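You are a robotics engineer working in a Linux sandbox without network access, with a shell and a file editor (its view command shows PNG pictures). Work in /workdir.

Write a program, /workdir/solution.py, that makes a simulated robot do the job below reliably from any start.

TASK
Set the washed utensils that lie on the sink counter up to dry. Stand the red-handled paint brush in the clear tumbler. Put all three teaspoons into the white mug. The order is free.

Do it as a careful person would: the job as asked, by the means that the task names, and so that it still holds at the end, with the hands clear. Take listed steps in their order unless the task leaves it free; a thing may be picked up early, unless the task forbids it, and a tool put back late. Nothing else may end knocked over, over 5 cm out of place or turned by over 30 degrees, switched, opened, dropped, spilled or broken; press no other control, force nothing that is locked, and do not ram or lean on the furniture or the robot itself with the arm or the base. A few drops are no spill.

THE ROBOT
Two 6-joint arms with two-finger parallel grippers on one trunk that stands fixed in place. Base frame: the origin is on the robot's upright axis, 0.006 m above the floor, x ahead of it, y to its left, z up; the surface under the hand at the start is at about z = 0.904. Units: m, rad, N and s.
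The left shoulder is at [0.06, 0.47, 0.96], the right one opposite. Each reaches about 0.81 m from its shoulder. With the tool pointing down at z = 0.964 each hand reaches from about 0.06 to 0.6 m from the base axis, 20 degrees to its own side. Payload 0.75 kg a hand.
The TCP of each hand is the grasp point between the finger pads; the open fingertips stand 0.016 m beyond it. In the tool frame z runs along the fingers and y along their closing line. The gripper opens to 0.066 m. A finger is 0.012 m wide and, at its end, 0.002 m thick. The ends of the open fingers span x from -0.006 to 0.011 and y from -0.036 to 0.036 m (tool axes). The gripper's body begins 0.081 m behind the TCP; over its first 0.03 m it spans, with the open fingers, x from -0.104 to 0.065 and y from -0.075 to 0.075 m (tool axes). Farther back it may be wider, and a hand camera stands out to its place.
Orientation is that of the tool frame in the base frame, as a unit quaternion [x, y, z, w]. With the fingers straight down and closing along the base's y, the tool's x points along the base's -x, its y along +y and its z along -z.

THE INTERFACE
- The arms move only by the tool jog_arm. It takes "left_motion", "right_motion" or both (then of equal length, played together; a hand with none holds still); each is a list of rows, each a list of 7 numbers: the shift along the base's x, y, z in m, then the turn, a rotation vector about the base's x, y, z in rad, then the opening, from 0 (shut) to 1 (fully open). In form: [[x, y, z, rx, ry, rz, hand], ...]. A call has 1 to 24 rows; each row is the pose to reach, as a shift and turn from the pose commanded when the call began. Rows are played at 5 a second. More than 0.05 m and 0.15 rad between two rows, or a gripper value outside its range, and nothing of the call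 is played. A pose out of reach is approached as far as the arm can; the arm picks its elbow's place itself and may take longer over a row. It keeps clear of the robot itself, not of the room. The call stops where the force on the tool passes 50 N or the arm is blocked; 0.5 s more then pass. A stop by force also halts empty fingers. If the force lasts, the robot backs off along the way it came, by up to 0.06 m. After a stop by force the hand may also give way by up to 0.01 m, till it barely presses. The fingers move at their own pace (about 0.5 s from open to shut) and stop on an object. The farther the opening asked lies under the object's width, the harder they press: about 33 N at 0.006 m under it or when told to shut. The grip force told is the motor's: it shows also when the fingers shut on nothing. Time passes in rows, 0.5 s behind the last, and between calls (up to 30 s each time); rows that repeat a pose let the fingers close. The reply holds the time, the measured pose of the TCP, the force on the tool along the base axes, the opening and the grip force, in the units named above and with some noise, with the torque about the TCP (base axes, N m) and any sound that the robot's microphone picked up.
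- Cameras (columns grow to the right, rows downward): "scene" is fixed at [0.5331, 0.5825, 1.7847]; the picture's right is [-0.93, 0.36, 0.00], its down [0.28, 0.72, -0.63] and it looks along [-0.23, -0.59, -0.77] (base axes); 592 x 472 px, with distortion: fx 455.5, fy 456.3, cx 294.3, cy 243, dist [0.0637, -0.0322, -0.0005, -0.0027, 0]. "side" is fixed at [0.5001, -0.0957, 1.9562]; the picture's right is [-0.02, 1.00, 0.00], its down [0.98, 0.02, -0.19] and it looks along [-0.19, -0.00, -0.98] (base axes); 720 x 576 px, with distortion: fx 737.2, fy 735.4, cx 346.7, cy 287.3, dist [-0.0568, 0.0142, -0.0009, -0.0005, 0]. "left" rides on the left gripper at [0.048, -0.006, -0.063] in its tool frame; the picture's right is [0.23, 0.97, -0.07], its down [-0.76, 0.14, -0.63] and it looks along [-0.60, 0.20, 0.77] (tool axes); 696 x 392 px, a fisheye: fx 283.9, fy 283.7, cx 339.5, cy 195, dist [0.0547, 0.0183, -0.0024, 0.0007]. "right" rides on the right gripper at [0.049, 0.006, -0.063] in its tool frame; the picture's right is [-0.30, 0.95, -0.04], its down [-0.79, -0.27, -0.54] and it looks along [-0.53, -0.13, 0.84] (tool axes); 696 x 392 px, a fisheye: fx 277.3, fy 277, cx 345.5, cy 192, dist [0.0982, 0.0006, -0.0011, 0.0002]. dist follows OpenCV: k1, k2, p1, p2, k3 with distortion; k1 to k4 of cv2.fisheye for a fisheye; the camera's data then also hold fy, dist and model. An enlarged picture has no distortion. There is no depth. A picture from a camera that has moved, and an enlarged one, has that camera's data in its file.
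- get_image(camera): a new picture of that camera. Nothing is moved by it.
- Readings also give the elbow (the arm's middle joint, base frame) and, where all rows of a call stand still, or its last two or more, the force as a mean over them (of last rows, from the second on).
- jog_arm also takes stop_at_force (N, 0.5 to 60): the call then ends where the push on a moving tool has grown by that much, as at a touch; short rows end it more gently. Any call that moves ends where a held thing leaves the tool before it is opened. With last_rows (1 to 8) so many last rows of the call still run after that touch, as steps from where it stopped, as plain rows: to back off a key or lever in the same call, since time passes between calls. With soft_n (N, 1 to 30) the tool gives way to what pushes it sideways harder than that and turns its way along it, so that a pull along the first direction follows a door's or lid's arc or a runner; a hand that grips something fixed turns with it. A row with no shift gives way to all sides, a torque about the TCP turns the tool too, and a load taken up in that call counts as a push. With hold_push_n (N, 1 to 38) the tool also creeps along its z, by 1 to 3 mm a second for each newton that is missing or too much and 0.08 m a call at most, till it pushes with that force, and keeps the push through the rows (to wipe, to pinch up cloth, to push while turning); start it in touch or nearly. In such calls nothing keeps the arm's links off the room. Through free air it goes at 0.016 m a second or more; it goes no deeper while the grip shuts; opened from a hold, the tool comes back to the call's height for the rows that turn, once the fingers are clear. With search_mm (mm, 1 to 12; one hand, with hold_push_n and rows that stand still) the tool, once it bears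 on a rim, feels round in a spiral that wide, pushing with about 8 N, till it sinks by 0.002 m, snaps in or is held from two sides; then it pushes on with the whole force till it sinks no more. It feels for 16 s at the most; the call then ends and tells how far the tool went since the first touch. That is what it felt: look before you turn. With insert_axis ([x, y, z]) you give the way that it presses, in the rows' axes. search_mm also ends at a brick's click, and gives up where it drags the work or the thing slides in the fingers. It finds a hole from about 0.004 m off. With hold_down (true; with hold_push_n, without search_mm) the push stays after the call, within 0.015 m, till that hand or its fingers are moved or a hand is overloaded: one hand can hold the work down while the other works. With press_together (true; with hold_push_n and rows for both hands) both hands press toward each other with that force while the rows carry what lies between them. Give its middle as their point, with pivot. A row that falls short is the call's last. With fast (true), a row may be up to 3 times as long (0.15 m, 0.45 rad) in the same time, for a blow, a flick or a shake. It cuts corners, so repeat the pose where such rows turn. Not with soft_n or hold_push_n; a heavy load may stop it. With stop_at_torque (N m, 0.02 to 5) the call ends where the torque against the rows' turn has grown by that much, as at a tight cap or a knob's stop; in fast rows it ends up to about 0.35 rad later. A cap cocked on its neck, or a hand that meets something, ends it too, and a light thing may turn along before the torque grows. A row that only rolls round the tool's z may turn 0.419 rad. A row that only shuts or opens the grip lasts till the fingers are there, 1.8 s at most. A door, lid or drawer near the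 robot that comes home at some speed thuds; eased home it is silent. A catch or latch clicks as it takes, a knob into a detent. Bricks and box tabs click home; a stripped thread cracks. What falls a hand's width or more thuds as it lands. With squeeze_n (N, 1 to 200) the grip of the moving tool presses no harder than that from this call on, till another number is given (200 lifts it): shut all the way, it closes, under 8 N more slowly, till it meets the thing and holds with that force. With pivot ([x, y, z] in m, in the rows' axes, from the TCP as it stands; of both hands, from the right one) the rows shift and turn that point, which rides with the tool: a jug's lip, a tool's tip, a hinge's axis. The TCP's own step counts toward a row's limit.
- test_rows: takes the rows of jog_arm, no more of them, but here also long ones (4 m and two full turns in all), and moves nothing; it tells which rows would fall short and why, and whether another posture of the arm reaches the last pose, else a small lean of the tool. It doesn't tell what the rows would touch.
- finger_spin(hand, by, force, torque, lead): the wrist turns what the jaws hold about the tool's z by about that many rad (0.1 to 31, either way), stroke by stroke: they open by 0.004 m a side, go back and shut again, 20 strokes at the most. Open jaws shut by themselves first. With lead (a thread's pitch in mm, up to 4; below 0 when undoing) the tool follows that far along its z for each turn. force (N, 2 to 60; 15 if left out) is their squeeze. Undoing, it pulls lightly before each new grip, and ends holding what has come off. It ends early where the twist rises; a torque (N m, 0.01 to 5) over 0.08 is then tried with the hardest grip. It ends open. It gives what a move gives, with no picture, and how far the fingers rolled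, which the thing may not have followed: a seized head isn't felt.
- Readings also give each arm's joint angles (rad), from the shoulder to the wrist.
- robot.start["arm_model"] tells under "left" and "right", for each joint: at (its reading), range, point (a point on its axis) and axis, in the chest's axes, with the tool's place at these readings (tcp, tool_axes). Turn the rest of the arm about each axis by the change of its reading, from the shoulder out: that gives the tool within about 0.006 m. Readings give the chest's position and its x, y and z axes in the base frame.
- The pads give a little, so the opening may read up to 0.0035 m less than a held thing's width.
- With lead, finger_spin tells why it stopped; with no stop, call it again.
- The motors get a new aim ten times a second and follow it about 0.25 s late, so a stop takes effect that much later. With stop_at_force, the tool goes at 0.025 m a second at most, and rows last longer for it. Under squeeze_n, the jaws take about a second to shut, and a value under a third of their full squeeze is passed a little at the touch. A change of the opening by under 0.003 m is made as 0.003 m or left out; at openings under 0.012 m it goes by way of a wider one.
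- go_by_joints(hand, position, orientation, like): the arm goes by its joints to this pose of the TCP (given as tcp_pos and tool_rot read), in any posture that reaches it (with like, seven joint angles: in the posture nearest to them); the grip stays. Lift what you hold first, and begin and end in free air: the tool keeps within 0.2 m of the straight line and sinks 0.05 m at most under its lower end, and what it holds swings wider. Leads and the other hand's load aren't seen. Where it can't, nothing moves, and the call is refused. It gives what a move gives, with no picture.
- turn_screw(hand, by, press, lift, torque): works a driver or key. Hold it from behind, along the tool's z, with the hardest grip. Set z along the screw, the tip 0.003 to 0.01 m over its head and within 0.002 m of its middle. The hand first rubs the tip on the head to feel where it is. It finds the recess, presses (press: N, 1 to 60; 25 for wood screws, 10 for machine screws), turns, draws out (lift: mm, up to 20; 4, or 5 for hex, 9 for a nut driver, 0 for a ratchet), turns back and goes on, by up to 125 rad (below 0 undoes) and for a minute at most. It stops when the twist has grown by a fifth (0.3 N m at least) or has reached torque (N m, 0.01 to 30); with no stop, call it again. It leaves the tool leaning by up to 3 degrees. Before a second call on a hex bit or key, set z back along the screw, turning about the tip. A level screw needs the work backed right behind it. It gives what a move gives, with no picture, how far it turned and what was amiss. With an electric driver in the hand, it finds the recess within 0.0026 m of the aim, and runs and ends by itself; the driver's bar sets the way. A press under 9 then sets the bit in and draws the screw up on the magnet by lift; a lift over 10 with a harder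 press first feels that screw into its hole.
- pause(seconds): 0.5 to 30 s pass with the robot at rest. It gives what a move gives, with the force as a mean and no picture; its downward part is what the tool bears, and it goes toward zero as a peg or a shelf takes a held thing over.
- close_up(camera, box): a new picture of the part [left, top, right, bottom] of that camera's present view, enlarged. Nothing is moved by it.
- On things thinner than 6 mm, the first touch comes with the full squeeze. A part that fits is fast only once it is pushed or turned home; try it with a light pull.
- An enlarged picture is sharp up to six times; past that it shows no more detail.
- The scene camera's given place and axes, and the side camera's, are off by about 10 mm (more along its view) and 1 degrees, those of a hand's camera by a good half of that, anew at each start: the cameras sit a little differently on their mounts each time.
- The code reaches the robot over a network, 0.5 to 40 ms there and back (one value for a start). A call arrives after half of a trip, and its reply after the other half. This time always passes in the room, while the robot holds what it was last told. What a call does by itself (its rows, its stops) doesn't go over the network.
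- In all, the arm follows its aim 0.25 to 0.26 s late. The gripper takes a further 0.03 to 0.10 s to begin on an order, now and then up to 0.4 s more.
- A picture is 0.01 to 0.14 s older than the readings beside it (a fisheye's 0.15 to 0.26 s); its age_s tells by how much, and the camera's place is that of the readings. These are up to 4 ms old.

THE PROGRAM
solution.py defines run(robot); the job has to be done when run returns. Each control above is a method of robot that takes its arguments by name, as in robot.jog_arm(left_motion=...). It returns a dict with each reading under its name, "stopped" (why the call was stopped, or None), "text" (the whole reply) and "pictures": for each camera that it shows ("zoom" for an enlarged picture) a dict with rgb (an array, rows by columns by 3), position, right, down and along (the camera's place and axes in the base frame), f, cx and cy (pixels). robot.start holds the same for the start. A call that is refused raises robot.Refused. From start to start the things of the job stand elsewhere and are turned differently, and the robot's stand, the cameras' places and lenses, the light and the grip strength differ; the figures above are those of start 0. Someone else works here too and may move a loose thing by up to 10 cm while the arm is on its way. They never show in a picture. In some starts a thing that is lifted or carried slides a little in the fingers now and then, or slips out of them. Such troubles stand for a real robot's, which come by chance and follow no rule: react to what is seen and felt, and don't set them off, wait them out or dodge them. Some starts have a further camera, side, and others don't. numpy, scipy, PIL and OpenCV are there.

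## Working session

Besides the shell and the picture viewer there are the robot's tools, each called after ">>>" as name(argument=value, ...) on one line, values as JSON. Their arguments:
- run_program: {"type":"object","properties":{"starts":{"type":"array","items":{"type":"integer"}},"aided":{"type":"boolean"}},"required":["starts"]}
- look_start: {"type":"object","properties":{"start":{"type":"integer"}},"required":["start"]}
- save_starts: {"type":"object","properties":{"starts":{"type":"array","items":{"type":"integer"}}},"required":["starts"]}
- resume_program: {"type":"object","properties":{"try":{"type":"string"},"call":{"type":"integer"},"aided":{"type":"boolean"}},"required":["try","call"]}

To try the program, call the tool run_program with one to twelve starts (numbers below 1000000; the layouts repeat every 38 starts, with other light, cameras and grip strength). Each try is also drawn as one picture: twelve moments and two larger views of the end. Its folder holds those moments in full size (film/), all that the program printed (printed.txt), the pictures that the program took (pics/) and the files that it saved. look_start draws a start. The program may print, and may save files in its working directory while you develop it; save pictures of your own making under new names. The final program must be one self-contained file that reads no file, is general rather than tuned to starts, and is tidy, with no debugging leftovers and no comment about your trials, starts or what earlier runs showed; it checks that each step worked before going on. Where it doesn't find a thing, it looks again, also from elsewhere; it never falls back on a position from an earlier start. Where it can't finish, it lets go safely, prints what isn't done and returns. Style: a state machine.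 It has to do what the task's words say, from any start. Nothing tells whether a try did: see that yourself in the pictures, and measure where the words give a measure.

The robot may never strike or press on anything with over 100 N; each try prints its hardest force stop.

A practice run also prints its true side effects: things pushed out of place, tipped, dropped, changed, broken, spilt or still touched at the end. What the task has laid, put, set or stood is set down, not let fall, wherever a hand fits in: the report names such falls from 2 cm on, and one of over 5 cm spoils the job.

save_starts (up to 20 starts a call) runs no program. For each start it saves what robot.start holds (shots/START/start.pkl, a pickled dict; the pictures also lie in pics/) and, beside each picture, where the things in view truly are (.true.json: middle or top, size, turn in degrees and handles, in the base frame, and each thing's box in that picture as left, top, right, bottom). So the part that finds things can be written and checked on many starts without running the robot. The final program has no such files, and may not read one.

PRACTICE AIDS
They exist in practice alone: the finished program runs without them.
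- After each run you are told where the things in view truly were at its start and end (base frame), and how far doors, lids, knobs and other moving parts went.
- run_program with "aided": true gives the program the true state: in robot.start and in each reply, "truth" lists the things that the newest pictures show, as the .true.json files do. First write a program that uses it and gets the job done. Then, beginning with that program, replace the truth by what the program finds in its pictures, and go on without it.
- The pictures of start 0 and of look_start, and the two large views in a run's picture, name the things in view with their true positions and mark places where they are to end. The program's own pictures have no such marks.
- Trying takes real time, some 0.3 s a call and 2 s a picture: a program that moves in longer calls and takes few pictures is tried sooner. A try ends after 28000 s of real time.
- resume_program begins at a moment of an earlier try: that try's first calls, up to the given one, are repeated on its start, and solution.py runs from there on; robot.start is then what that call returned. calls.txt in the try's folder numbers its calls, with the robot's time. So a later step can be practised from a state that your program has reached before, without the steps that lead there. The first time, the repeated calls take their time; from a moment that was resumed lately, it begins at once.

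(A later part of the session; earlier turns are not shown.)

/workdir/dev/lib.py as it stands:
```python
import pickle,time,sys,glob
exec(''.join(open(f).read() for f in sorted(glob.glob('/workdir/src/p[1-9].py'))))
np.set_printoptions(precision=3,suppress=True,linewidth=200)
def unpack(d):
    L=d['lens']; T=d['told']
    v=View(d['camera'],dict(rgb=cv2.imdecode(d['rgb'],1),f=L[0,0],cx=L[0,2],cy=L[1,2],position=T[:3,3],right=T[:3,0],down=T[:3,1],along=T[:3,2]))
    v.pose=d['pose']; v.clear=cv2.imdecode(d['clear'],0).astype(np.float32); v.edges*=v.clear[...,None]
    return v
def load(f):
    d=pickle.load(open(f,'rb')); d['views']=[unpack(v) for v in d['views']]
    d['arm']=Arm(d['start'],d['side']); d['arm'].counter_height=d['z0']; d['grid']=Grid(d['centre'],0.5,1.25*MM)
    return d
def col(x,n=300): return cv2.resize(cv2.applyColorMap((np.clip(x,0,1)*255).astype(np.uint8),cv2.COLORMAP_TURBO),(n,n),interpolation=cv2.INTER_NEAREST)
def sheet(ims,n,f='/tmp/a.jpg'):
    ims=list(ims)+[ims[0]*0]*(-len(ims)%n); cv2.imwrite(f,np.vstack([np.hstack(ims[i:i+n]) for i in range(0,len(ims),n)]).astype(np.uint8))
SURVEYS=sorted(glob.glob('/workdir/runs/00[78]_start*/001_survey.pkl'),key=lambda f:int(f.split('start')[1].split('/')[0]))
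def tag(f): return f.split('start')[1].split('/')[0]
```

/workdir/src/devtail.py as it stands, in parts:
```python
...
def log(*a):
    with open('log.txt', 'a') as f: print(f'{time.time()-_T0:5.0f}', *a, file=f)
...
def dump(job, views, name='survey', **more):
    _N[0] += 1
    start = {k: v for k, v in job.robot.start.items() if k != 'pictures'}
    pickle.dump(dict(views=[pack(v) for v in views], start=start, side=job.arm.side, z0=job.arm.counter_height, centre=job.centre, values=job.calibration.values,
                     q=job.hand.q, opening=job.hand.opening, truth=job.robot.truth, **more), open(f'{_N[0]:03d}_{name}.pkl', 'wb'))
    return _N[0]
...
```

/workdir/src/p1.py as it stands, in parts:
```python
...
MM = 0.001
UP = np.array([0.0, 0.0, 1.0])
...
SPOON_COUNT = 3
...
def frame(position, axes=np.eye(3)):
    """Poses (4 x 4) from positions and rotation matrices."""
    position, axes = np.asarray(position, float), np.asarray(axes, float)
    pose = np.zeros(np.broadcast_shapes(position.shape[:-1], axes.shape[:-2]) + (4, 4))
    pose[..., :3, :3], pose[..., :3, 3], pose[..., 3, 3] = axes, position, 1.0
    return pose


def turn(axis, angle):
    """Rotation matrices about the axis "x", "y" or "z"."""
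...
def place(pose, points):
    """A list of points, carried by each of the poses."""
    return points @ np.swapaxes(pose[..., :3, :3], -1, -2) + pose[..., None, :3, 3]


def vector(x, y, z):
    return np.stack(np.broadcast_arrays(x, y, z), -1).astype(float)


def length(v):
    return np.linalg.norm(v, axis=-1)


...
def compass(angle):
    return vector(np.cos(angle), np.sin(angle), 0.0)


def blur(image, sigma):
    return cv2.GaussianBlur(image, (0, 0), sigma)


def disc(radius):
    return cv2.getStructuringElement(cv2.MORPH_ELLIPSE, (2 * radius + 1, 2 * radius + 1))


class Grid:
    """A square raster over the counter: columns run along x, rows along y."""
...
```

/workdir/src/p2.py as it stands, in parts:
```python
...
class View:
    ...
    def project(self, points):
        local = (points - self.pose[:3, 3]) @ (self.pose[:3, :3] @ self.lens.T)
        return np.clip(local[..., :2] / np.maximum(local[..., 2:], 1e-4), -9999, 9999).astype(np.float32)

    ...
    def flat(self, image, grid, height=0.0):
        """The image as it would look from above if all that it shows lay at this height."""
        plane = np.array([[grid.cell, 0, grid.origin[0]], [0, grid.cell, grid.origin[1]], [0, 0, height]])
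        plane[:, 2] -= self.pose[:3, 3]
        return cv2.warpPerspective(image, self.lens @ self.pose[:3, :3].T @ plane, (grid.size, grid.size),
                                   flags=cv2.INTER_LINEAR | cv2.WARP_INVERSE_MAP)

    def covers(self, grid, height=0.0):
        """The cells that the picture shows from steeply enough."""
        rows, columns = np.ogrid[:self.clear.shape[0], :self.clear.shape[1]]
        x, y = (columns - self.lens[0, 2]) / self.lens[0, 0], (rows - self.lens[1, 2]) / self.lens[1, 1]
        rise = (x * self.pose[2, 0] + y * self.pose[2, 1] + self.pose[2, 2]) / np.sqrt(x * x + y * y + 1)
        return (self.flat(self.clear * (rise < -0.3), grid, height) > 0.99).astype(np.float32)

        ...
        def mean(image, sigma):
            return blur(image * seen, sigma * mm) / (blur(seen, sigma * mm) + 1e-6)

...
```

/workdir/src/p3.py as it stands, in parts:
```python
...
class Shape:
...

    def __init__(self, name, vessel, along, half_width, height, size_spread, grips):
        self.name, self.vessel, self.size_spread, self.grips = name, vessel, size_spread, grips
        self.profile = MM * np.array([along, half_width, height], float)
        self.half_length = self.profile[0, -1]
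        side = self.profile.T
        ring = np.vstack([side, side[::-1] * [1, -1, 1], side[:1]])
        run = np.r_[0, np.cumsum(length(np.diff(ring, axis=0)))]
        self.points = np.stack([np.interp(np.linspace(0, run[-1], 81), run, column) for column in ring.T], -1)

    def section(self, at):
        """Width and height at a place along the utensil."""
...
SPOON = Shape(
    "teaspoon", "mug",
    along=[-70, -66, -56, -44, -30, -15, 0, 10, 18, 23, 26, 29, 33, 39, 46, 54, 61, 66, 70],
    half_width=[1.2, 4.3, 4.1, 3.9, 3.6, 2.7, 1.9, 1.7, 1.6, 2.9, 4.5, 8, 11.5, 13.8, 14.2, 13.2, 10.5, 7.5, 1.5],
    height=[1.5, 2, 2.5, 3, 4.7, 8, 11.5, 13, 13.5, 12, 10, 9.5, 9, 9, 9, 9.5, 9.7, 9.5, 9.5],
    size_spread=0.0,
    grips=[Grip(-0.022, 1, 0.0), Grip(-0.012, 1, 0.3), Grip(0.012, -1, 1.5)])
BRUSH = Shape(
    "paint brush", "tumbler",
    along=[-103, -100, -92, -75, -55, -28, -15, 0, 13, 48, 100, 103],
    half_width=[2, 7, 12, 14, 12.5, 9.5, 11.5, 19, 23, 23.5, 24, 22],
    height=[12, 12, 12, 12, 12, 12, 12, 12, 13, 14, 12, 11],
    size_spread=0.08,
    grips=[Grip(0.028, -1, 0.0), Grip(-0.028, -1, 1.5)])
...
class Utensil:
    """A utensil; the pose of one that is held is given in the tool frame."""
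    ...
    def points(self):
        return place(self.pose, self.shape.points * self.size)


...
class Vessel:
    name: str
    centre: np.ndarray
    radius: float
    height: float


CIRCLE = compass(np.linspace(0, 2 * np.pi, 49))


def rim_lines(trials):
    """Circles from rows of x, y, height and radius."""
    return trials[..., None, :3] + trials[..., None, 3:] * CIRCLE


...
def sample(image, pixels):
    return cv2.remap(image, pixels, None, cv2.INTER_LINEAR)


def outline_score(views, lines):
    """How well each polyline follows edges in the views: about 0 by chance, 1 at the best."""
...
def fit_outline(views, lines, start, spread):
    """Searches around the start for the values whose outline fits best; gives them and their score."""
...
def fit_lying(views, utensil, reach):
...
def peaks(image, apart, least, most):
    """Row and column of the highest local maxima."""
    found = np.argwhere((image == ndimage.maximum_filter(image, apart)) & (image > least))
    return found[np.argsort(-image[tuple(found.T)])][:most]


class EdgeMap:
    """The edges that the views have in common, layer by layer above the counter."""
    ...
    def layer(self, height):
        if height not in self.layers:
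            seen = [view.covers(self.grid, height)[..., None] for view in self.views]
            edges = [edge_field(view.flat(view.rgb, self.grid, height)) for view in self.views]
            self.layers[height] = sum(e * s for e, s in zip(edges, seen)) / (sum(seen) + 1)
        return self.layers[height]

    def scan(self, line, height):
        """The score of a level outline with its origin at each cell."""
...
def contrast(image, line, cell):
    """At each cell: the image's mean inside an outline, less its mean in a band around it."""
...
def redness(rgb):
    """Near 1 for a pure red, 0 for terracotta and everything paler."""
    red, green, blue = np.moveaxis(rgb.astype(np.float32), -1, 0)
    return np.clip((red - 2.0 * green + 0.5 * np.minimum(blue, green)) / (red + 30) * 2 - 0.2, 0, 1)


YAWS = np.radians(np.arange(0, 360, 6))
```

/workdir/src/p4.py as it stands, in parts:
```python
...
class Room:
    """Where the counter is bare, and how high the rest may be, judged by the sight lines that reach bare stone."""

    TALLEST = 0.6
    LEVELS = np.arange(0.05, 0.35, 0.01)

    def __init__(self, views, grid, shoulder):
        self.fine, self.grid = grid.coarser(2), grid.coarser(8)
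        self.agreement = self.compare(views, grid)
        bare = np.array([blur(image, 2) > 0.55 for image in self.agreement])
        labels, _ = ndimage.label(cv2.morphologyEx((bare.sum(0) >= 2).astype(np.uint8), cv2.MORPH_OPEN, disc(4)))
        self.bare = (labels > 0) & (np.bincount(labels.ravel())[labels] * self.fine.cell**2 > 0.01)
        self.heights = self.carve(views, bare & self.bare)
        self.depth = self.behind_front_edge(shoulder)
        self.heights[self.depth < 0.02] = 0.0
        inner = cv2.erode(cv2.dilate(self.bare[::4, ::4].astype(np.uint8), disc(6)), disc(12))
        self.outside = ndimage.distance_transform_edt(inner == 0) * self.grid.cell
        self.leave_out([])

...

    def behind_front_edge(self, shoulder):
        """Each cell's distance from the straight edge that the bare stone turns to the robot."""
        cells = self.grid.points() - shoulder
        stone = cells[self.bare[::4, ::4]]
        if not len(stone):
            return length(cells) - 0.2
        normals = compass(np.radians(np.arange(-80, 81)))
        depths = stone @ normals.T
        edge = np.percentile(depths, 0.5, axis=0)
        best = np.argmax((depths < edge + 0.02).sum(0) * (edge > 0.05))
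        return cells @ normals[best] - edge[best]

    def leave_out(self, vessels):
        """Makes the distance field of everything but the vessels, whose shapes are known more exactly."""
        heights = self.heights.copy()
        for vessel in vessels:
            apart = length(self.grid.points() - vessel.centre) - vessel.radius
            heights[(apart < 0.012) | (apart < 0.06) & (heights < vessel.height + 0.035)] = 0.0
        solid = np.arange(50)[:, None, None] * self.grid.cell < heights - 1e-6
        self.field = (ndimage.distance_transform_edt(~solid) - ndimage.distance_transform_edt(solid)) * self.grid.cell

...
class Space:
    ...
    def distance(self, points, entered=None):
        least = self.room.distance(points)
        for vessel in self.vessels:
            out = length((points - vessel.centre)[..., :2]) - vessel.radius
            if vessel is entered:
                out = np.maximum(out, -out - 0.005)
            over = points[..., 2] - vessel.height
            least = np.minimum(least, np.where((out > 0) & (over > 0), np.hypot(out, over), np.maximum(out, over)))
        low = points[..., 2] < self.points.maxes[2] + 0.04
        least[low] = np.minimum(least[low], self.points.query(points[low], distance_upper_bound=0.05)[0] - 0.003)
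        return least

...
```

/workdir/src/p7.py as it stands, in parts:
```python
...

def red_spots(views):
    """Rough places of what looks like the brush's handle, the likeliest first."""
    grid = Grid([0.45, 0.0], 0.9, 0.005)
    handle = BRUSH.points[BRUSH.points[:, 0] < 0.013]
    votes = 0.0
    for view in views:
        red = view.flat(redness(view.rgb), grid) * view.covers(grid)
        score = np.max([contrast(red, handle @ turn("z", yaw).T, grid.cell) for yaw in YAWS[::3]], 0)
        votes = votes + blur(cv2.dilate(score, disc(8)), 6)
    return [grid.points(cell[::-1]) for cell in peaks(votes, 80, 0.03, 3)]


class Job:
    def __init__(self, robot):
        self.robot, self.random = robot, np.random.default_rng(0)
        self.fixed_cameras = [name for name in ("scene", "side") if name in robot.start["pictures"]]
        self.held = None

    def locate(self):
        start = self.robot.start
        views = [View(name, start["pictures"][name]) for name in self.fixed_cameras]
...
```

```bash
cd /workdir/dev && cat > t7.py <<'EOF'
from lib import *
def shade(views,points,fine,bare):
    out=[]
    stone=fine.points()[::8,::8][bare[::8,::8]]
    for v in views:
        def grey(p):
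            px=v.project(p[None]); ok=sample(v.clear,px)[0]>0.99
            return np.median(sample(v.rgb,px)[0][ok][:,1]) if ok.mean()>0.15 else np.nan
        out.append(grey(points(v))/grey(stone))
    return np.nanmedian(out)
for f in SURVEYS:
    d=load(f); views=d['views']; R=Room(views,d['grid'],d['arm'].shoulder); g=R.fine; E=EdgeMap(views,g); T=d['start']['truth']
    opts=list(product((0.084,0.089,0.094,0.099),(0.031,0.035,0.039)))
    sc=np.array([E.scan(r*CIRCLE,h) for h,r in opts]); o=f'{tag(f):>2}'
    near=cv2.dilate(R.bare.astype(np.uint8),disc(24))
    vs=[]
    for r,c in peaks(sc.max(0)*near,41,0.15,4):
        h,rad=opts[sc[:,r,c].argmax()]
        x,s=fit_outline(views,rim_lines,[*g.points([c,r])[:2],h,rad],[0.005,0.005,0.006,0.004]); cen=vector(x[0],x[1],0)
        def wall(v):
            a=np.arctan2(*(v.pose[:3,3]-cen)[1::-1])+np.linspace(-1,1,12)
            return np.vstack([cen+x[3]*compass(a)+z*UP for z in (0.06,0.07,0.08)])
        o+=f' | {sc[:,r,c].max():.2f} {s:.2f} h{x[2]*1e3:.0f} r{x[3]*1e3:.1f} w{shade(views,wall,g,R.bare):.1f} m{shade(views,lambda v:rim_lines(x-[0,0,0,0.002]),g,R.bare):.1f}'
        if s>0.4: vs.append(cen)
    print(o)
    top=np.clip(np.sort(R.agreement,0)[-3:].mean(0),0,1)
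    P=SPOON.points; head=P[:,0]>0.022
    bowl=np.array([contrast(1-top,(P@turn('z',y).T)[head],g.cell) for y in YAWS])
    e=np.array([E.scan(P@turn('z',y).T,0.008) for y in YAWS])
    sc=np.clip(bowl,0,1)*e; o='   '
    for r,c in peaks(sc.max(0),15,0.02,6):
        k=sc[:,r,c].argmax(); u,s=fit_lying(views,Utensil(SPOON,frame(g.points([c,r]),turn('z',YAWS[k]))),0.008)
        dist=min(length(t['centre'][:2]-u.pose[:2,3]) for t in T if t['name']=='teaspoon'); db=min(length(t['centre'][:2]-u.pose[:2,3]) for t in T if t['name']=='paint brush')
        o+=f" {'S' if dist<0.025 else 'b' if db<0.1 else '-'} {bowl[k,r,c]*100:.0f}*{e[k,r,c]*100:.0f} {s*100:.0f}/{outline_score(views,u.points[head][None])[0]*100:.0f}"
    print(o)
EOF
python3 t7.py 2>&1 | grep -v Warn
```

```text
 1 | 0.79 0.86 h94 r35.8 w0.9 m1.3 | 0.76 0.80 h101 r31.2 w0.3 m2.0 | 0.43 0.62 h90 r38.3 w0.8 m0.7 | 0.33 0.27 h103 r42.6 w0.7 m0.6
    b 30*58 55/58 - 37*43 41/7 S 35*44 59/41 S 41*35 56/38 S 41*33 52/33 b 25*48 46/20
 3 | 0.78 0.85 h97 r38.3 w1.9 m1.9 | 0.68 0.72 h95 r33.3 w0.4 m1.4 | 0.59 0.79 h90 r38.0 w0.9 m1.0 | 0.33 0.19 h79 r39.3 w0.6 m0.4
    S 44*40 54/30 b 34*50 53/40 S 30*44 53/40 - 33*36 28/15 S 27*43 56/48 - 38*27 35/16
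 7 | 0.75 0.85 h94 r36.0 w1.3 m1.6 | 0.68 0.82 h93 r29.3 w0.4 m2.0 | 0.46 0.70 h85 r35.5 w0.8 m0.9 | 0.44 0.36 h106 r43.9 w0.6 m0.6
    S 41*46 57/43 S 34*48 58/45 S 36*43 58/41 - 34*40 34/19 b 24*52 57/59 - 21*46 53/11
 8 | 0.83 0.92 h94 r38.0 w2.0 m2.0 | 0.80 0.86 h101 r32.8 w0.4 m2.3 | 0.54 0.80 h90 r38.5 w1.3 m1.3 | 0.28 0.37 h91 r26.7 w0.9 m0.6
    S 39*37 54/39 S 33*39 54/35 b 28*42 35/10 b 20*57 54/58 b 27*41 34/14 - 25*45 36/18
12 | 0.80 0.87 h96 r38.2 w1.4 m1.6 | 0.78 0.86 h91 r32.1 w0.3 m2.0 | 0.46 0.68 h89 r37.8 w1.1 m1.1 | 0.29 0.11 h100 r29.5 w0.4 m0.5
    - 31*50 37/8 S 37*37 51/35 S 37*36 50/41 b 24*49 52/58 - 30*39 32/16 b 22*51 53/58
16 | 0.74 0.89 h95 r36.2 w1.1 m1.8 | 0.70 0.85 h91 r34.2 w0.4 m2.5 | 0.45 0.73 h84 r35.8 w1.0 m1.0 | 0.31 0.35 h84 r32.6 w0.6 m0.4
    S 41*37 56/40 b 27*53 52/61 S 35*41 59/40 b 28*50 49/61 S 32*39 57/36 - 28*42 39/24
19 | 0.75 0.89 h101 r33.8 w0.3 m1.8 | 0.74 0.78 h94 r37.7 w0.9 m1.7 | 0.51 0.75 h87 r37.3 w0.8 m0.9 | 0.30 0.25 h91 r45.0 w0.9 m0.3
    S 33*45 57/45 b 25*49 59/50 S 27*43 59/47 - 26*43 22/10 - 25*45 39/2 - 26*42 21/2
21 | 0.74 0.86 h95 r37.9 w1.7 m1.8 | 0.70 0.81 h92 r29.5 w0.4 m2.0 | 0.49 0.74 h86 r35.9 w1.3 m1.3 | 0.29 0.28 h102 r38.8 w0.7 m0.7
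    b 34*52 51/60 b 33*51 52/62 S 44*35 54/40 S 31*44 55/45 - 31*32 26/15 S 28*35 55/39
22 | 0.80 0.89 h96 r38.0 w1.8 m1.6 | 0.79 0.80 h92 r32.9 w0.4 m2.0 | 0.50 0.75 h89 r37.3 w1.1 m1.2 | 0.37 0.49 h89 r45.4 w0.7 m0.4
    b 29*58 62/62 S 36*46 59/40 - 34*42 35/16 S 33*42 57/40 S 33*40 52/35 - 35*37 30/16
23 | 0.79 0.90 h96 r38.3 w1.7 m1.8 | 0.79 0.83 h91 r32.3 w0.4 m2.4 | 0.56 0.74 h88 r36.9 w1.4 m1.4 | 0.25 0.22 h88 r42.0 w0.7 m0.8
    b 33*56 58/58 - 31*47 37/4 S 34*41 58/36 S 31*45 57/40 - 31*44 48/2 - 25*51 42/22
26 | 0.77 0.86 h96 r31.0 w0.4 m2.1 | 0.74 0.87 h95 r36.0 w1.1 m1.6 | 0.52 0.75 h85 r36.1 w1.0 m0.9 | 0.35 0.16 h101 r31.4 w0.6 m0.6
    - 31*49 52/7 - 32*45 31/10 b 29*49 41/21 S 32*40 56/42 b 31*41 45/11 b 28*43 35/21
36 | 0.76 0.81 h92 r32.5 w0.4 m1.6 | 0.75 0.90 h95 r37.7 w1.6 m1.4 | 0.52 0.74 h89 r37.3 w1.1 m1.2 | 0.42 0.50 h89 r45.3 w0.8 m0.6
    - 36*45 49/22 S 35*42 52/40 b 26*55 56/63 - 29*48 41/12 - 28*49 54/21 b 25*55 55/64
```

```bash
cd /workdir/dev && cat > t7.py <<'EOF'
from lib import *
ims=[]
for f in SURVEYS:
    d=load(f); views=d['views']
    if len(sys.argv)>1: views=views[:1]+views[6:]
    R=Room(views,d['grid'],d['arm'].shoulder); g=R.fine; E=EdgeMap(views,g); T=d['start']['truth']
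    top=np.clip(np.sort(R.agreement,0)[-3:].mean(0),0,1)
    closed=cv2.morphologyEx(top,cv2.MORPH_CLOSE,disc(7)); dark=(closed-top)*np.clip((closed-0.5)/0.25,0,1)
    P=SPOON.points; head=P[:,0]>0.022
    n=np.array([contrast(dark,(P@turn('z',y).T),g.cell) for y in YAWS])
    L=E.layer(0.008); E.layers[0.008]=L-blur(L,8)
    e=np.array([E.scan(P@turn('z',y).T,0.008) for y in YAWS])
    sc=np.clip(n,0,1)*e; o=f'{tag(f):>2}'; ims+=[col(dark*1.5,250),col(sc.max(0)*10,250)]
    for r,c in peaks(sc.max(0),15,0.005,6):
        k=sc[:,r,c].argmax(); u,s=fit_lying(views,Utensil(SPOON,frame(g.points([c,r]),turn('z',YAWS[k]))),0.008)
        dist=min(length(t['centre'][:2]-u.pose[:2,3]) for t in T if t['name']=='teaspoon'); db=min(length(t['centre'][:2]-u.pose[:2,3]) for t in T if t['name']=='paint brush')
        o+=f" {'S' if dist<0.025 else 'b' if db<0.1 else '-'} {n[k,r,c]*100:.0f}*{e[k,r,c]*100:.0f} {s*100:.0f}/{outline_score(views,u.points[head][None])[0]*100:.0f}"
    print(o)
sheet(ims,6)
EOF
(python3 t7.py few > /tmp/o2 2>&1 &) ; python3 t7.py; sleep 2; cat /tmp/o2
```

```text
 1 S 26*26 52/33 S 19*33 59/41 S 21*28 56/38 b 15*36 55/58 - 17*21 22/26 - 20*18 42/3
 3 S 22*34 54/30 S 21*35 53/40 S 18*34 56/48 b 22*24 53/39 - 21*17 20/25 b 15*16 21/35
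 7 S 27*35 58/45 S 19*35 57/43 - 23*28 53/11 S 18*32 58/41 b 13*31 47/59 - 19*17 24/32
 8 S 27*25 54/39 S 18*29 54/35 S 21*23 44/35 - 14*22 37/12 b 16*18 47/27 - 17*16 27/-1
12 S 28*24 50/41 S 26*25 51/35 S 28*22 50/43 - 15*20 32/16 b 15*20 52/58 - 13*21 31/13
16 S 28*28 56/40 S 20*31 59/40 b 15*33 52/61 b 14*34 49/62 S 21*22 57/36 - 13*27 52/-1
19 S 20*36 57/45 S 21*26 53/41 S 18*28 59/47 - 17*21 41/23 - 14*26 42/22 b 20*16 15/24
21 S 22*39 55/45 S 25*27 54/40 b 19*33 51/60 b 16*38 52/62 - 21*27 49/7 S 20*26 55/39
22 S 30*31 59/40 S 25*31 52/35 S 17*30 57/40 b 17*30 49/58 b 19*22 17/26 - 15*20 15/30
23 S 18*30 57/40 S 17*32 58/36 b 19*27 58/58 - 18*22 48/2 - 19*18 14/32 - 19*15 37/4
26 - 30*27 52/7 S 22*30 56/42 - 27*23 31/10 - 30*20 31/8 S 18*30 54/42 S 23*22 47/37
36 S 24*33 49/40 S 24*25 50/31 S 21*27 52/40 - 20*23 54/21 b 22*16 55/64 - 16*22 52/8
 1 S 25*32 57/42 S 21*26 49/29 b 14*32 59/64 S 21*21 54/36 b 14*29 57/61 b 16*20 20/28
 3 S 25*30 50/38 S 18*33 59/50 S 20*29 53/28 b 14*24 51/37 - 20*16 21/27 - 14*21 27/18
 7 S 31*29 57/49 S 16*28 54/46 S 13*31 55/43 - 15*24 42/29 - 16*19 16/16 b 8*32 45/47
 8 S 27*28 57/42 S 22*22 46/35 S 16*29 56/34 - 17*19 38/15 - 16*18 40/13 - 14*21 33/10
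12 S 29*26 51/41 S 27*22 51/35 b 18*26 50/54 S 24*16 52/40 - 21*16 23/49 - 21*12 15/21
16 S 20*32 60/44 S 25*27 58/47 S 20*28 62/40 b 15*31 53/63 b 15*32 57/60 - 24*16 29/-5
19 S 21*33 56/42 S 28*24 54/42 S 15*36 60/47 b 26*18 40/6 - 22*20 43/29 - 18*20 49/19
21 S 29*34 54/41 S 26*24 54/41 - 25*24 45/12 b 19*32 57/62 - 19*28 41/20 S 14*28 58/42
22 S 31*31 53/35 S 22*29 61/46 S 24*22 60/46 b 14*23 63/59 - 13*26 23/22 b 19*17 12/33
23 b 15*36 54/53 S 17*31 57/41 S 16*32 59/39 - 19*20 37/11 - 17*18 11/32 - 14*21 46/-5
26 S 24*26 56/44 S 15*27 58/47 S 15*21 45/39 b 13*22 51/51 - 18*15 17/41 b 11*22 13/11
36 S 29*35 51/41 S 27*28 53/41 S 20*27 52/30 b 16*30 57/63 - 17*23 44/8 - 26*15 24/37
```

```bash
cd /workdir/src && python3 - <<'EOF'
s=open('p3.py').read()
s=s.replace('''    name: str
    centre: np.ndarray
    radius: float
    height: float
''','''    """An upright round thing, given by the middle line of its rim: x, y, height and radius."""
    name: str
    rim: np.ndarray

    @property
    def centre(self):
        return vector(*self.rim[:2], 0.0)

    @property
    def height(self):
        return self.rim[2]

    @property
    def radius(self):
        return self.rim[3]
''')
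s=s.replace('''            self.layers[height] = sum(e * s for e, s in zip(edges, seen)) / (sum(seen) + 1)
''','''            mean = sum(e * s for e, s in zip(edges, seen)) / (sum(seen) + 1)
            self.layers[height] = mean - blur(mean, 0.02 / self.grid.cell)
''')
s=s.replace('''

YAWS = np.radians(np.arange(0, 360, 6))
''','''

def red_spots(views):
    """Rough places of what looks like the brush's handle, the likeliest first."""
    grid, votes = Grid([0.45, 0.0], 0.9, 0.005), 0.0
    for view in views:
        red = view.flat(redness(view.rgb), grid) * view.covers(grid)
        score = np.max([contrast(red, BRUSH.handle @ turn("z", yaw).T, grid.cell) for yaw in YAWS[::3]], 0)
        votes = votes + blur(cv2.dilate(score, disc(8)), 6)
    return [grid.points(cell[::-1]) for cell in peaks(votes, 80, 0.03, 3)]
''')
s=s.replace('''CIRCLE = compass(np.linspace(0, 2 * np.pi, 49))
''','''CIRCLE = compass(np.linspace(0, 2 * np.pi, 49))
YAWS = np.radians(np.arange(0, 360, 6))
''')
s=s.replace("along, half_width, height, size_spread, grips):","along, half_width, height, neck, size_spread, grips):")
s=s.replace('''for column in ring.T], -1)
''','''for column in ring.T], -1)
        self.handle, self.head = self.points[self.points[:, 0] < neck * MM], self.points[self.points[:, 0] > neck * MM]
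''')
s=s.replace("    size_spread=0.0,","    neck=22, size_spread=0.0,").replace("    size_spread=0.08,","    neck=13, size_spread=0.08,")
open('p3.py','w').write(s)

s=open('p7.py').read()
s=s[:s.index("def red_spots")]+s[s.index("class Job"):]
open('p7.py','w').write(s)

s=open('p4.py').read()
s=s.replace("np.arange(0.05, 0.35, 0.01)","np.arange(0.07, 0.35, 0.01)")
s=s.replace('''        self.depth = self.behind_front_edge(shoulder)
        self.heights[self.depth < 0.02] = 0.0
''','''        self.depth, along = self.counter_axes(shoulder)
        self.heights[self.sink_end(views, along) & (self.heights > 0.1)] = 0.1
        self.heights[self.depth < 0.02] = 0.0
''')
s=s[:s.index("    def behind_front_edge")]+'''    def counter_axes(self, shoulder):
        """Each cell's distance behind the counter's front edge, and along it from the middle of the grid."""
        cells = self.grid.points() - shoulder
        stone = np.vstack([cells[self.bare[::4, ::4]], cells.mean((0, 1))])
        normals = compass(np.radians(sorted(range(-80, 81), key=abs)))
        depths = stone @ normals.T
        edge = np.percentile(depths, 0.5, axis=0)
        best = np.argmax((depths < edge + 0.02).sum(0) * (edge > 0.05))
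        return cells @ normals[best] - edge[best], (cells - stone[-1]) @ np.cross(UP, normals[best])

    def sink_end(self, views, along):
        """The front of the counter's paler end. The sink there shows no stone, and yet it is low."""
        pale = sum(view.flat(view.rgb.min(2) * view.clear, self.grid) for view in views)
        seen = sum(view.flat(view.clear, self.grid) for view in views)
        ends = [(way * along > 0) & (self.depth < np.minimum(0.24 + 0.5 * way * along, 0.34)) for way in (1, -1)]
        hidden = (self.heights > 0) & (self.depth > 0.05)
        return max(ends, key=lambda end: pale[end & hidden].sum() / (seen[end & hidden].sum() + 100))

'''+s[s.index("    def leave_out"):]
s=s.replace("(apart < 0.012) | (apart < 0.06) & (heights < vessel.height + 0.035)","(apart < 0.015) | (apart < 0.06) & (heights < vessel.height + 0.06)")
s=s.replace('''            if vessel is entered:
                out = np.maximum(out, -out - 0.005)
''','''            out = (np.abs(out) if vessel is entered else out) - 0.0025
''')
s+='''

class Scene:
    """What a survey shows: the room, the vessels, and the utensils that lie on the counter."""

    def __init__(self, views, room):
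        self.views, self.room, self.grid = views, room, room.fine
        self.edges = EdgeMap(views, self.grid)
        self.stone = np.clip(np.sort(room.agreement, 0)[-3:].mean(0), 0, 1)
        self.vessels = self.find_vessels()
        self.lying = self.find_brush()
        self.lying += self.find_spoons()
        self.mug_handle = self.find_mug_handle()
        room.leave_out(self.vessels)

    def vessel(self, name):
        return next((vessel for vessel in self.vessels if vessel.name == name), None)

    def read(self, image, points):
        return sample(image, self.grid.cells(points).astype(np.float32)[None])[0]

    def brightness(self, points_for):
        """Median brightness of each row of points, in each of the views that shows them."""
        rows = []
        for view in self.views:
            pixels = view.project(points_for(view))
            if sample(view.clear, pixels).mean() > 0.8:
                rows.append(np.median(sample(view.rgb, pixels).min(-1), -1))
        return np.array(rows)

    def find_vessels(self):
        sizes = list(product((0.084, 0.089, 0.094, 0.099), (0.031, 0.035, 0.039)))
        scores = np.array([self.edges.scan(radius * CIRCLE, height) for height, radius in sizes])
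        found = []
        for row, column in peaks(scores.max(0) * cv2.dilate(self.room.bare.astype(np.uint8), disc(24)), 41, 0.15, 5):
            guess = [*self.grid.points([column, row])[:2], *sizes[scores[:, row, column].argmax()]]
            rim, score = fit_outline(self.views, rim_lines, guess, [0.005, 0.005, 0.006, 0.004])
            if score > 0.5 and 0.027 < rim[3] < 0.043 and 0.078 < rim[2] < 0.108:
                found.append(Vessel(self.name_vessel(rim), rim))
        return found

    def name_vessel(self, rim):
        """The stone shows through the tumbler, the mug is white all over, and a jar only has a white lid."""
        def wall_and_rim(view):
            arc = rim[:3] + rim[3] * compass(np.arctan2(*(view.pose[:3, 3] - rim[:3])[1::-1]) + np.linspace(-1, 1, 20))
            return np.array([arc - 0.025 * UP, arc, 2 * rim[:3] - arc])

        middle = rim_lines(rim * [1, 1, 0.9, 0.5])
        through = [self.read(agreement, eye + (middle - eye) * eye[2] / (eye[2] - middle[0, 2])).mean()
                   for agreement, eye in zip(self.room.agreement, [view.pose[:3, 3] for view in self.views])]
        shades = self.brightness(wall_and_rim)
        DEBUG.append(f"v t{np.sort(through)[-2]:.2f} w{np.median(shades[:, 0] / shades[:, 1:].max(1)):.2f}")
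        if np.sort(through)[-2] > 0.3:
            return "tumbler"
        white = len(shades) and np.median(shades[:, 0] / (shades[:, 1:].max(1) + 1)) > 0.3
        return "mug" if white and rim[3] > 0.033 else "jar"

    def find_mug_handle(self):
        """Points on the mug's handle, relative to its foot."""
        mug = self.vessel("mug")
        if mug is None:
            return np.zeros((0, 3))
        bow = np.linspace(0.15, np.pi, 14)
        loops = place(frame([0, 0, 0], turn("z", YAWS)),
                      vector(mug.radius + 0.035 * np.sin(bow), 0, mug.height - 0.04 + 0.033 * np.cos(bow)))
        shades = self.brightness(lambda view: mug.centre + loops[:, 2:7])
        best = loops[np.argmax(np.log(shades + 1.0).sum(0))] if len(shades) else np.vstack(loops[::3])
        return np.vstack([best @ turn("z", angle).T for angle in (-0.1, 0.0, 0.1)])

    def candidates(self, shape, image, part, most):
        """Fitted utensils where the edges follow the outline and the image stands out inside the given part."""
        scores = np.array([self.edges.scan(shape.points @ spin.T, 0.008)
                           * np.maximum(contrast(image, part @ spin.T, self.grid.cell), 0) for spin in turn("z", YAWS)])
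        for row, column in peaks(scores.max(0), 15, 0.01, most):
            pose = frame(self.grid.points([column, row]), turn("z", YAWS[scores[:, row, column].argmax()]))
            yield fit_lying(self.views, Utensil(shape, pose), 0.008)

    def find_brush(self):
        seen = [view.covers(self.grid, 0.012) for view in self.views]
        red = sum(view.flat(redness(view.rgb), self.grid, 0.012) * s for view, s in zip(self.views, seen))
        found = self.candidates(BRUSH, red / (sum(seen) + 1), BRUSH.handle, 2)
        found = list(found); DEBUG.append("b " + " ".join(f"{s:.2f}" for _, s in found))
        return [brush for brush, score in found if score > 0.5][:1]

    def find_spoons(self):
        """Spoons are narrow gaps in the stone's pattern, with the right outline and stone to both sides."""
        filled = cv2.morphologyEx(self.stone, cv2.MORPH_CLOSE, disc(7))
        gaps = (filled - self.stone) * np.clip(4 * filled - 2, 0, 1)
        for brush in self.lying:
            cv2.fillPoly(gaps, [np.round(self.grid.cells(brush.points)).astype(np.int32)], 0.0)
        beside = SPOON.points + np.sign(SPOON.points) * [0, 0.012, 0]
        spoons = []
        for spoon, score in sorted(self.candidates(SPOON, gaps, SPOON.points, 10), key=lambda pair: -pair[1]):
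            bowl = outline_score(self.views, place(spoon.pose, SPOON.head)[None])[0]
            sides = min(self.read(self.stone, place(spoon.pose, half)).mean() for half in np.array_split(beside, 2))
            alone = all(np.median(cKDTree(other.points).query(spoon.points)[0]) > 0.012 for other in self.lying + spoons)
            if alone and score > 0.35: DEBUG.append((spoon, f"{score*100:.0f}/{bowl*100:.0f}/{sides*100:.0f}"))
            if alone and score > 0.38 and bowl > 0.22 and sides > 0.6:
                spoons.append(spoon)
        return spoons[:SPOON_COUNT]
'''
open('p4.py','w').write(s)
EOF
cd ../dev && cat > t8.py <<'EOF'
from lib import *
import lib
lib.DEBUG=D=[]
for f in SURVEYS:
    d=load(f); views=d['views']; D.clear(); T=d['start']['truth']
    if len(sys.argv)>1: views=views[:1]+views[6:]
    t=time.time(); R=Room(views,d['grid'],d['arm'].shoulder); S=Scene(views,R)
    def nm(u): return 'S' if min(length(t['centre'][:2]-u.pose[:2,3]) for t in T if t['name']=='teaspoon')<0.025 else '-'
    h=S.mug_handle.mean(0); e=(np.degrees(np.arctan2(h[1],h[0]))-[t for t in T if 'mug' in t['name']][0]['yaw']+180)%360-180
    sink=R.grid.points()[R.heights==0.1].mean(0)[1]-R.grid.centre[1]
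    print(f'{tag(f):>2} {time.time()-t:.0f}s h{e:.0f} sink{sink:.1f}',''.join(v.name[0] for v in S.vessels),len(S.lying),' '.join(x if isinstance(x,str) else nm(x[0])+x[1] for x in D))
    if len(sys.argv)==1: S.views=S.edges=None; R.agreement=None; pickle.dump((d['arm'],S,d['q']),open(f'/tmp/scene{tag(f)}.pkl','wb'))
EOF
(python3 t8.py few > /tmp/o2 2>&1 &) ; python3 t8.py; sleep 2; cat /tmp/o2
```

```text
 1 5s h4 sink0.4 jmt 4 v t0.04 w0.14 v t0.12 w0.37 v t0.58 w1.56 b 0.72 0.35 S59/41/87 S56/38/77 S52/33/73 -44/15/83 -42/3/52
 3 5s h1 sink0.3 mjt 4 v t0.08 w0.87 v t0.02 w0.17 v t0.66 w1.12 b 0.64 0.33 S56/48/85 S54/30/84 S53/40/88 -36/14/38
 7 5s h-158 sink0.4 mjt 4 v t0.07 w0.54 v t0.02 w0.17 v t0.71 w1.15 b 0.70 0.38 S58/45/90 S58/41/83 S57/43/86 -53/11/61
 8 5s h-4 sink0.4 mjt 4 v t0.15 w0.99 v t0.05 w0.17 v t0.66 w1.02 b 0.68 0.34 S54/35/85 S54/39/90 S44/35/74 -40/15/49 -37/12/44
12 5s h-115 sink0.4 mjt 4 v t0.09 w0.80 v t0.07 w0.15 v t0.48 w1.12 b 0.68 0.35 S51/35/89 S50/41/89 S50/43/77
16 5s h-86 sink0.4 mjt 4 v t0.04 w0.43 v t0.01 w0.10 v t0.76 w1.38 b 0.73 0.32 S59/40/85 S57/36/78 S56/40/89 -52/-1/72
19 5s h54 sink0.4 jmt 4 v t0.02 w0.20 v t0.13 w0.45 v t0.72 w1.05 b 0.74 0.42 S59/47/82 S57/45/90 S53/41/81 -42/22/71
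21 5s h-155 sink0.4 mjt 4 v t0.04 w0.89 v t0.08 w0.14 v t0.76 w1.30 b 0.70 0.35 -55/11/82 S55/39/78 S55/45/90 S54/40/82 -49/7/83
22 5s h3 sink0.4 jmt 4 v t0.02 w0.16 v t0.20 w0.96 v t0.66 w1.12 b 0.73 0.39 S59/40/86 S57/40/76 S52/35/88 -43/-5/61
23 5s h0 sink0.4 jmt 4 v t0.04 w0.11 v t0.06 w0.85 v t0.56 w0.98 b 0.68 0.36 S58/36/81 S57/40/85 S56/41/73 -48/2/48 -41/5/55 -37/4/23
26 6s h56 sink0.4 jmt 4 v t0.06 w0.17 v t0.09 w0.45 v t0.74 w1.31 b 0.72 0.35 S56/42/88 S54/42/85 -52/7/73 S47/37/74 -41/20/48 -41/15/85
36 5s h-3 sink0.4 jmt 4 v t0.02 w0.18 v t0.01 w1.10 v t0.63 w1.01 b 0.74 0.35 -54/21/26 -52/21/19 -52/8/80 S52/40/87 S50/31/85 S49/40/88 -48/8/79 -40/13/35
/workdir/dev/t8.py:9: RuntimeWarning: Mean of empty slice.
  h=S.mug_handle.mean(0); e=(np.degrees(np.arctan2(h[1],h[0]))-[t for t in T if 'mug' in t['name']][0]['yaw']+180)%360-180
numpy/_core/_methods.py:136: RuntimeWarning: invalid value encountered in divide
  ret = um.true_divide(
 1 4s h4 sink0.4 mjt 3 v t0.03 w0.37 v t0.03 w0.13 v t0.48 w1.48 b 0.70 0.33 S57/42/83 S54/36/71 S49/29/59 -45/18/73
 3 5s h151 sink0.3 mjt 4 v t0.00 w0.81 v t0.04 w0.19 v t0.49 w0.97 b 0.65 0.38 S59/50/80 S53/28/81 S50/38/84
 7 5s h-158 sink0.4 mjt 4 v t0.09 w0.57 v t0.05 w0.16 v t0.67 w1.03 b 0.68 0.39 S57/49/78 S55/43/79 S54/46/76 -42/29/35
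 8 4s h-4 sink0.4 mjm 4 v t0.14 w1.00 v t-0.01 w0.17 v t0.29 w0.91 b 0.69 0.34 S57/42/87 S56/34/79 S46/35/69 -43/17/51 -40/13/44 -38/15/35
12 5s h-115 sink0.4 mjt 4 v t0.06 w0.85 v t0.01 w0.16 v t0.44 w0.95 b 0.66 0.39 S52/40/65 S51/41/84 S51/35/80 -45/32/45
16 5s hnan sink0.4 jt 4 v t0.02 w0.09 v t0.67 w1.38 b 0.78 0.34 S62/40/68 S60/44/83 S58/47/88
19 4s h54 sink0.4 jmt 4 v t0.01 w0.19 v t0.05 w0.46 v t0.69 w0.78 b 0.75 0.43 S60/47/78 S56/42/87 S54/42/76 -49/19/54 -43/29/62
21 4s h163 sink0.4 mjt 4 v t0.02 w0.89 v t0.02 w0.17 v t0.65 w1.18 b 0.72 0.35 S58/42/69 S54/41/82 S54/41/74 -45/12/54 -41/20/61 -38/14/47
22 5s h-3 sink0.4 jmt 4 v t0.00 w0.15 v t0.16 w1.05 v t0.62 w0.86 b 0.72 0.39 S61/46/79 S60/46/65 S53/35/81 -37/24/58
23 4s h0 sink0.4 jmt 3 v t0.03 w0.11 v t0.04 w0.79 v t0.51 w0.93 b 0.66 0.34 S59/39/77 S57/41/81 -47/-4/33 -46/-5/51 -43/37/55 -38/25/52 -38/41/49 -37/11/73
26 4s h44 sink0.4 jmt 3 v t0.08 w0.17 v t0.03 w0.50 v t0.69 w1.39 b 0.70 0.37 S58/47/77 S56/44/85 S45/39/53
36 5s h-3 sink0.4 jmt 4 v t0.00 w0.18 v t0.05 w1.00 v t0.60 w1.01 b 0.74 0.37 S53/41/83 S52/30/78 S51/41/83 -44/8/68 -41/15/73
```

```bash
cd /workdir/dev && cat > t9.py <<'EOF'
from lib import *
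ims=[]
for f in SURVEYS[2:6:3]+SURVEYS[3:4]:
    d=load(f); arm,S,q=pickle.load(open(f'/tmp/scene{tag(f)}.pkl','rb')); m=S.vessel('mug'); yaw=np.radians([t for t in d['start']['truth'] if 'mug' in t['name']][0]['yaw'])
    bow=np.linspace(0.15,np.pi,14); L=m.centre+vector(m.radius+0.035*np.sin(bow),0,m.height-0.04+0.033*np.cos(bow))@turn('z',yaw).T
    n=0
    for v in d['views']:
        c=v.project(m.centre+0.06*UP); r=0.1*v.lens[0,0]/((m.centre+0.06*UP-v.pose[:3,3])@v.pose[:3,2])
        if sample(v.clear,v.project(rim_lines(m.rim)[None])).mean()<0.7 or n>=6: continue
        k=120/r; im=cv2.warpAffine(v.rgb,np.array([[k,0,120-k*c[0]],[0,k,120-k*c[1]]]),(240,240))[...,::-1].copy(); n+=1
        for p in (v.project(L)-c)*k+120: cv2.circle(im,tuple(p.astype(int).tolist()),1,(0,0,255))
        ims.append(im)
sheet(ims,6)
EOF
python3 t9.py
```

```text
(no output)
```

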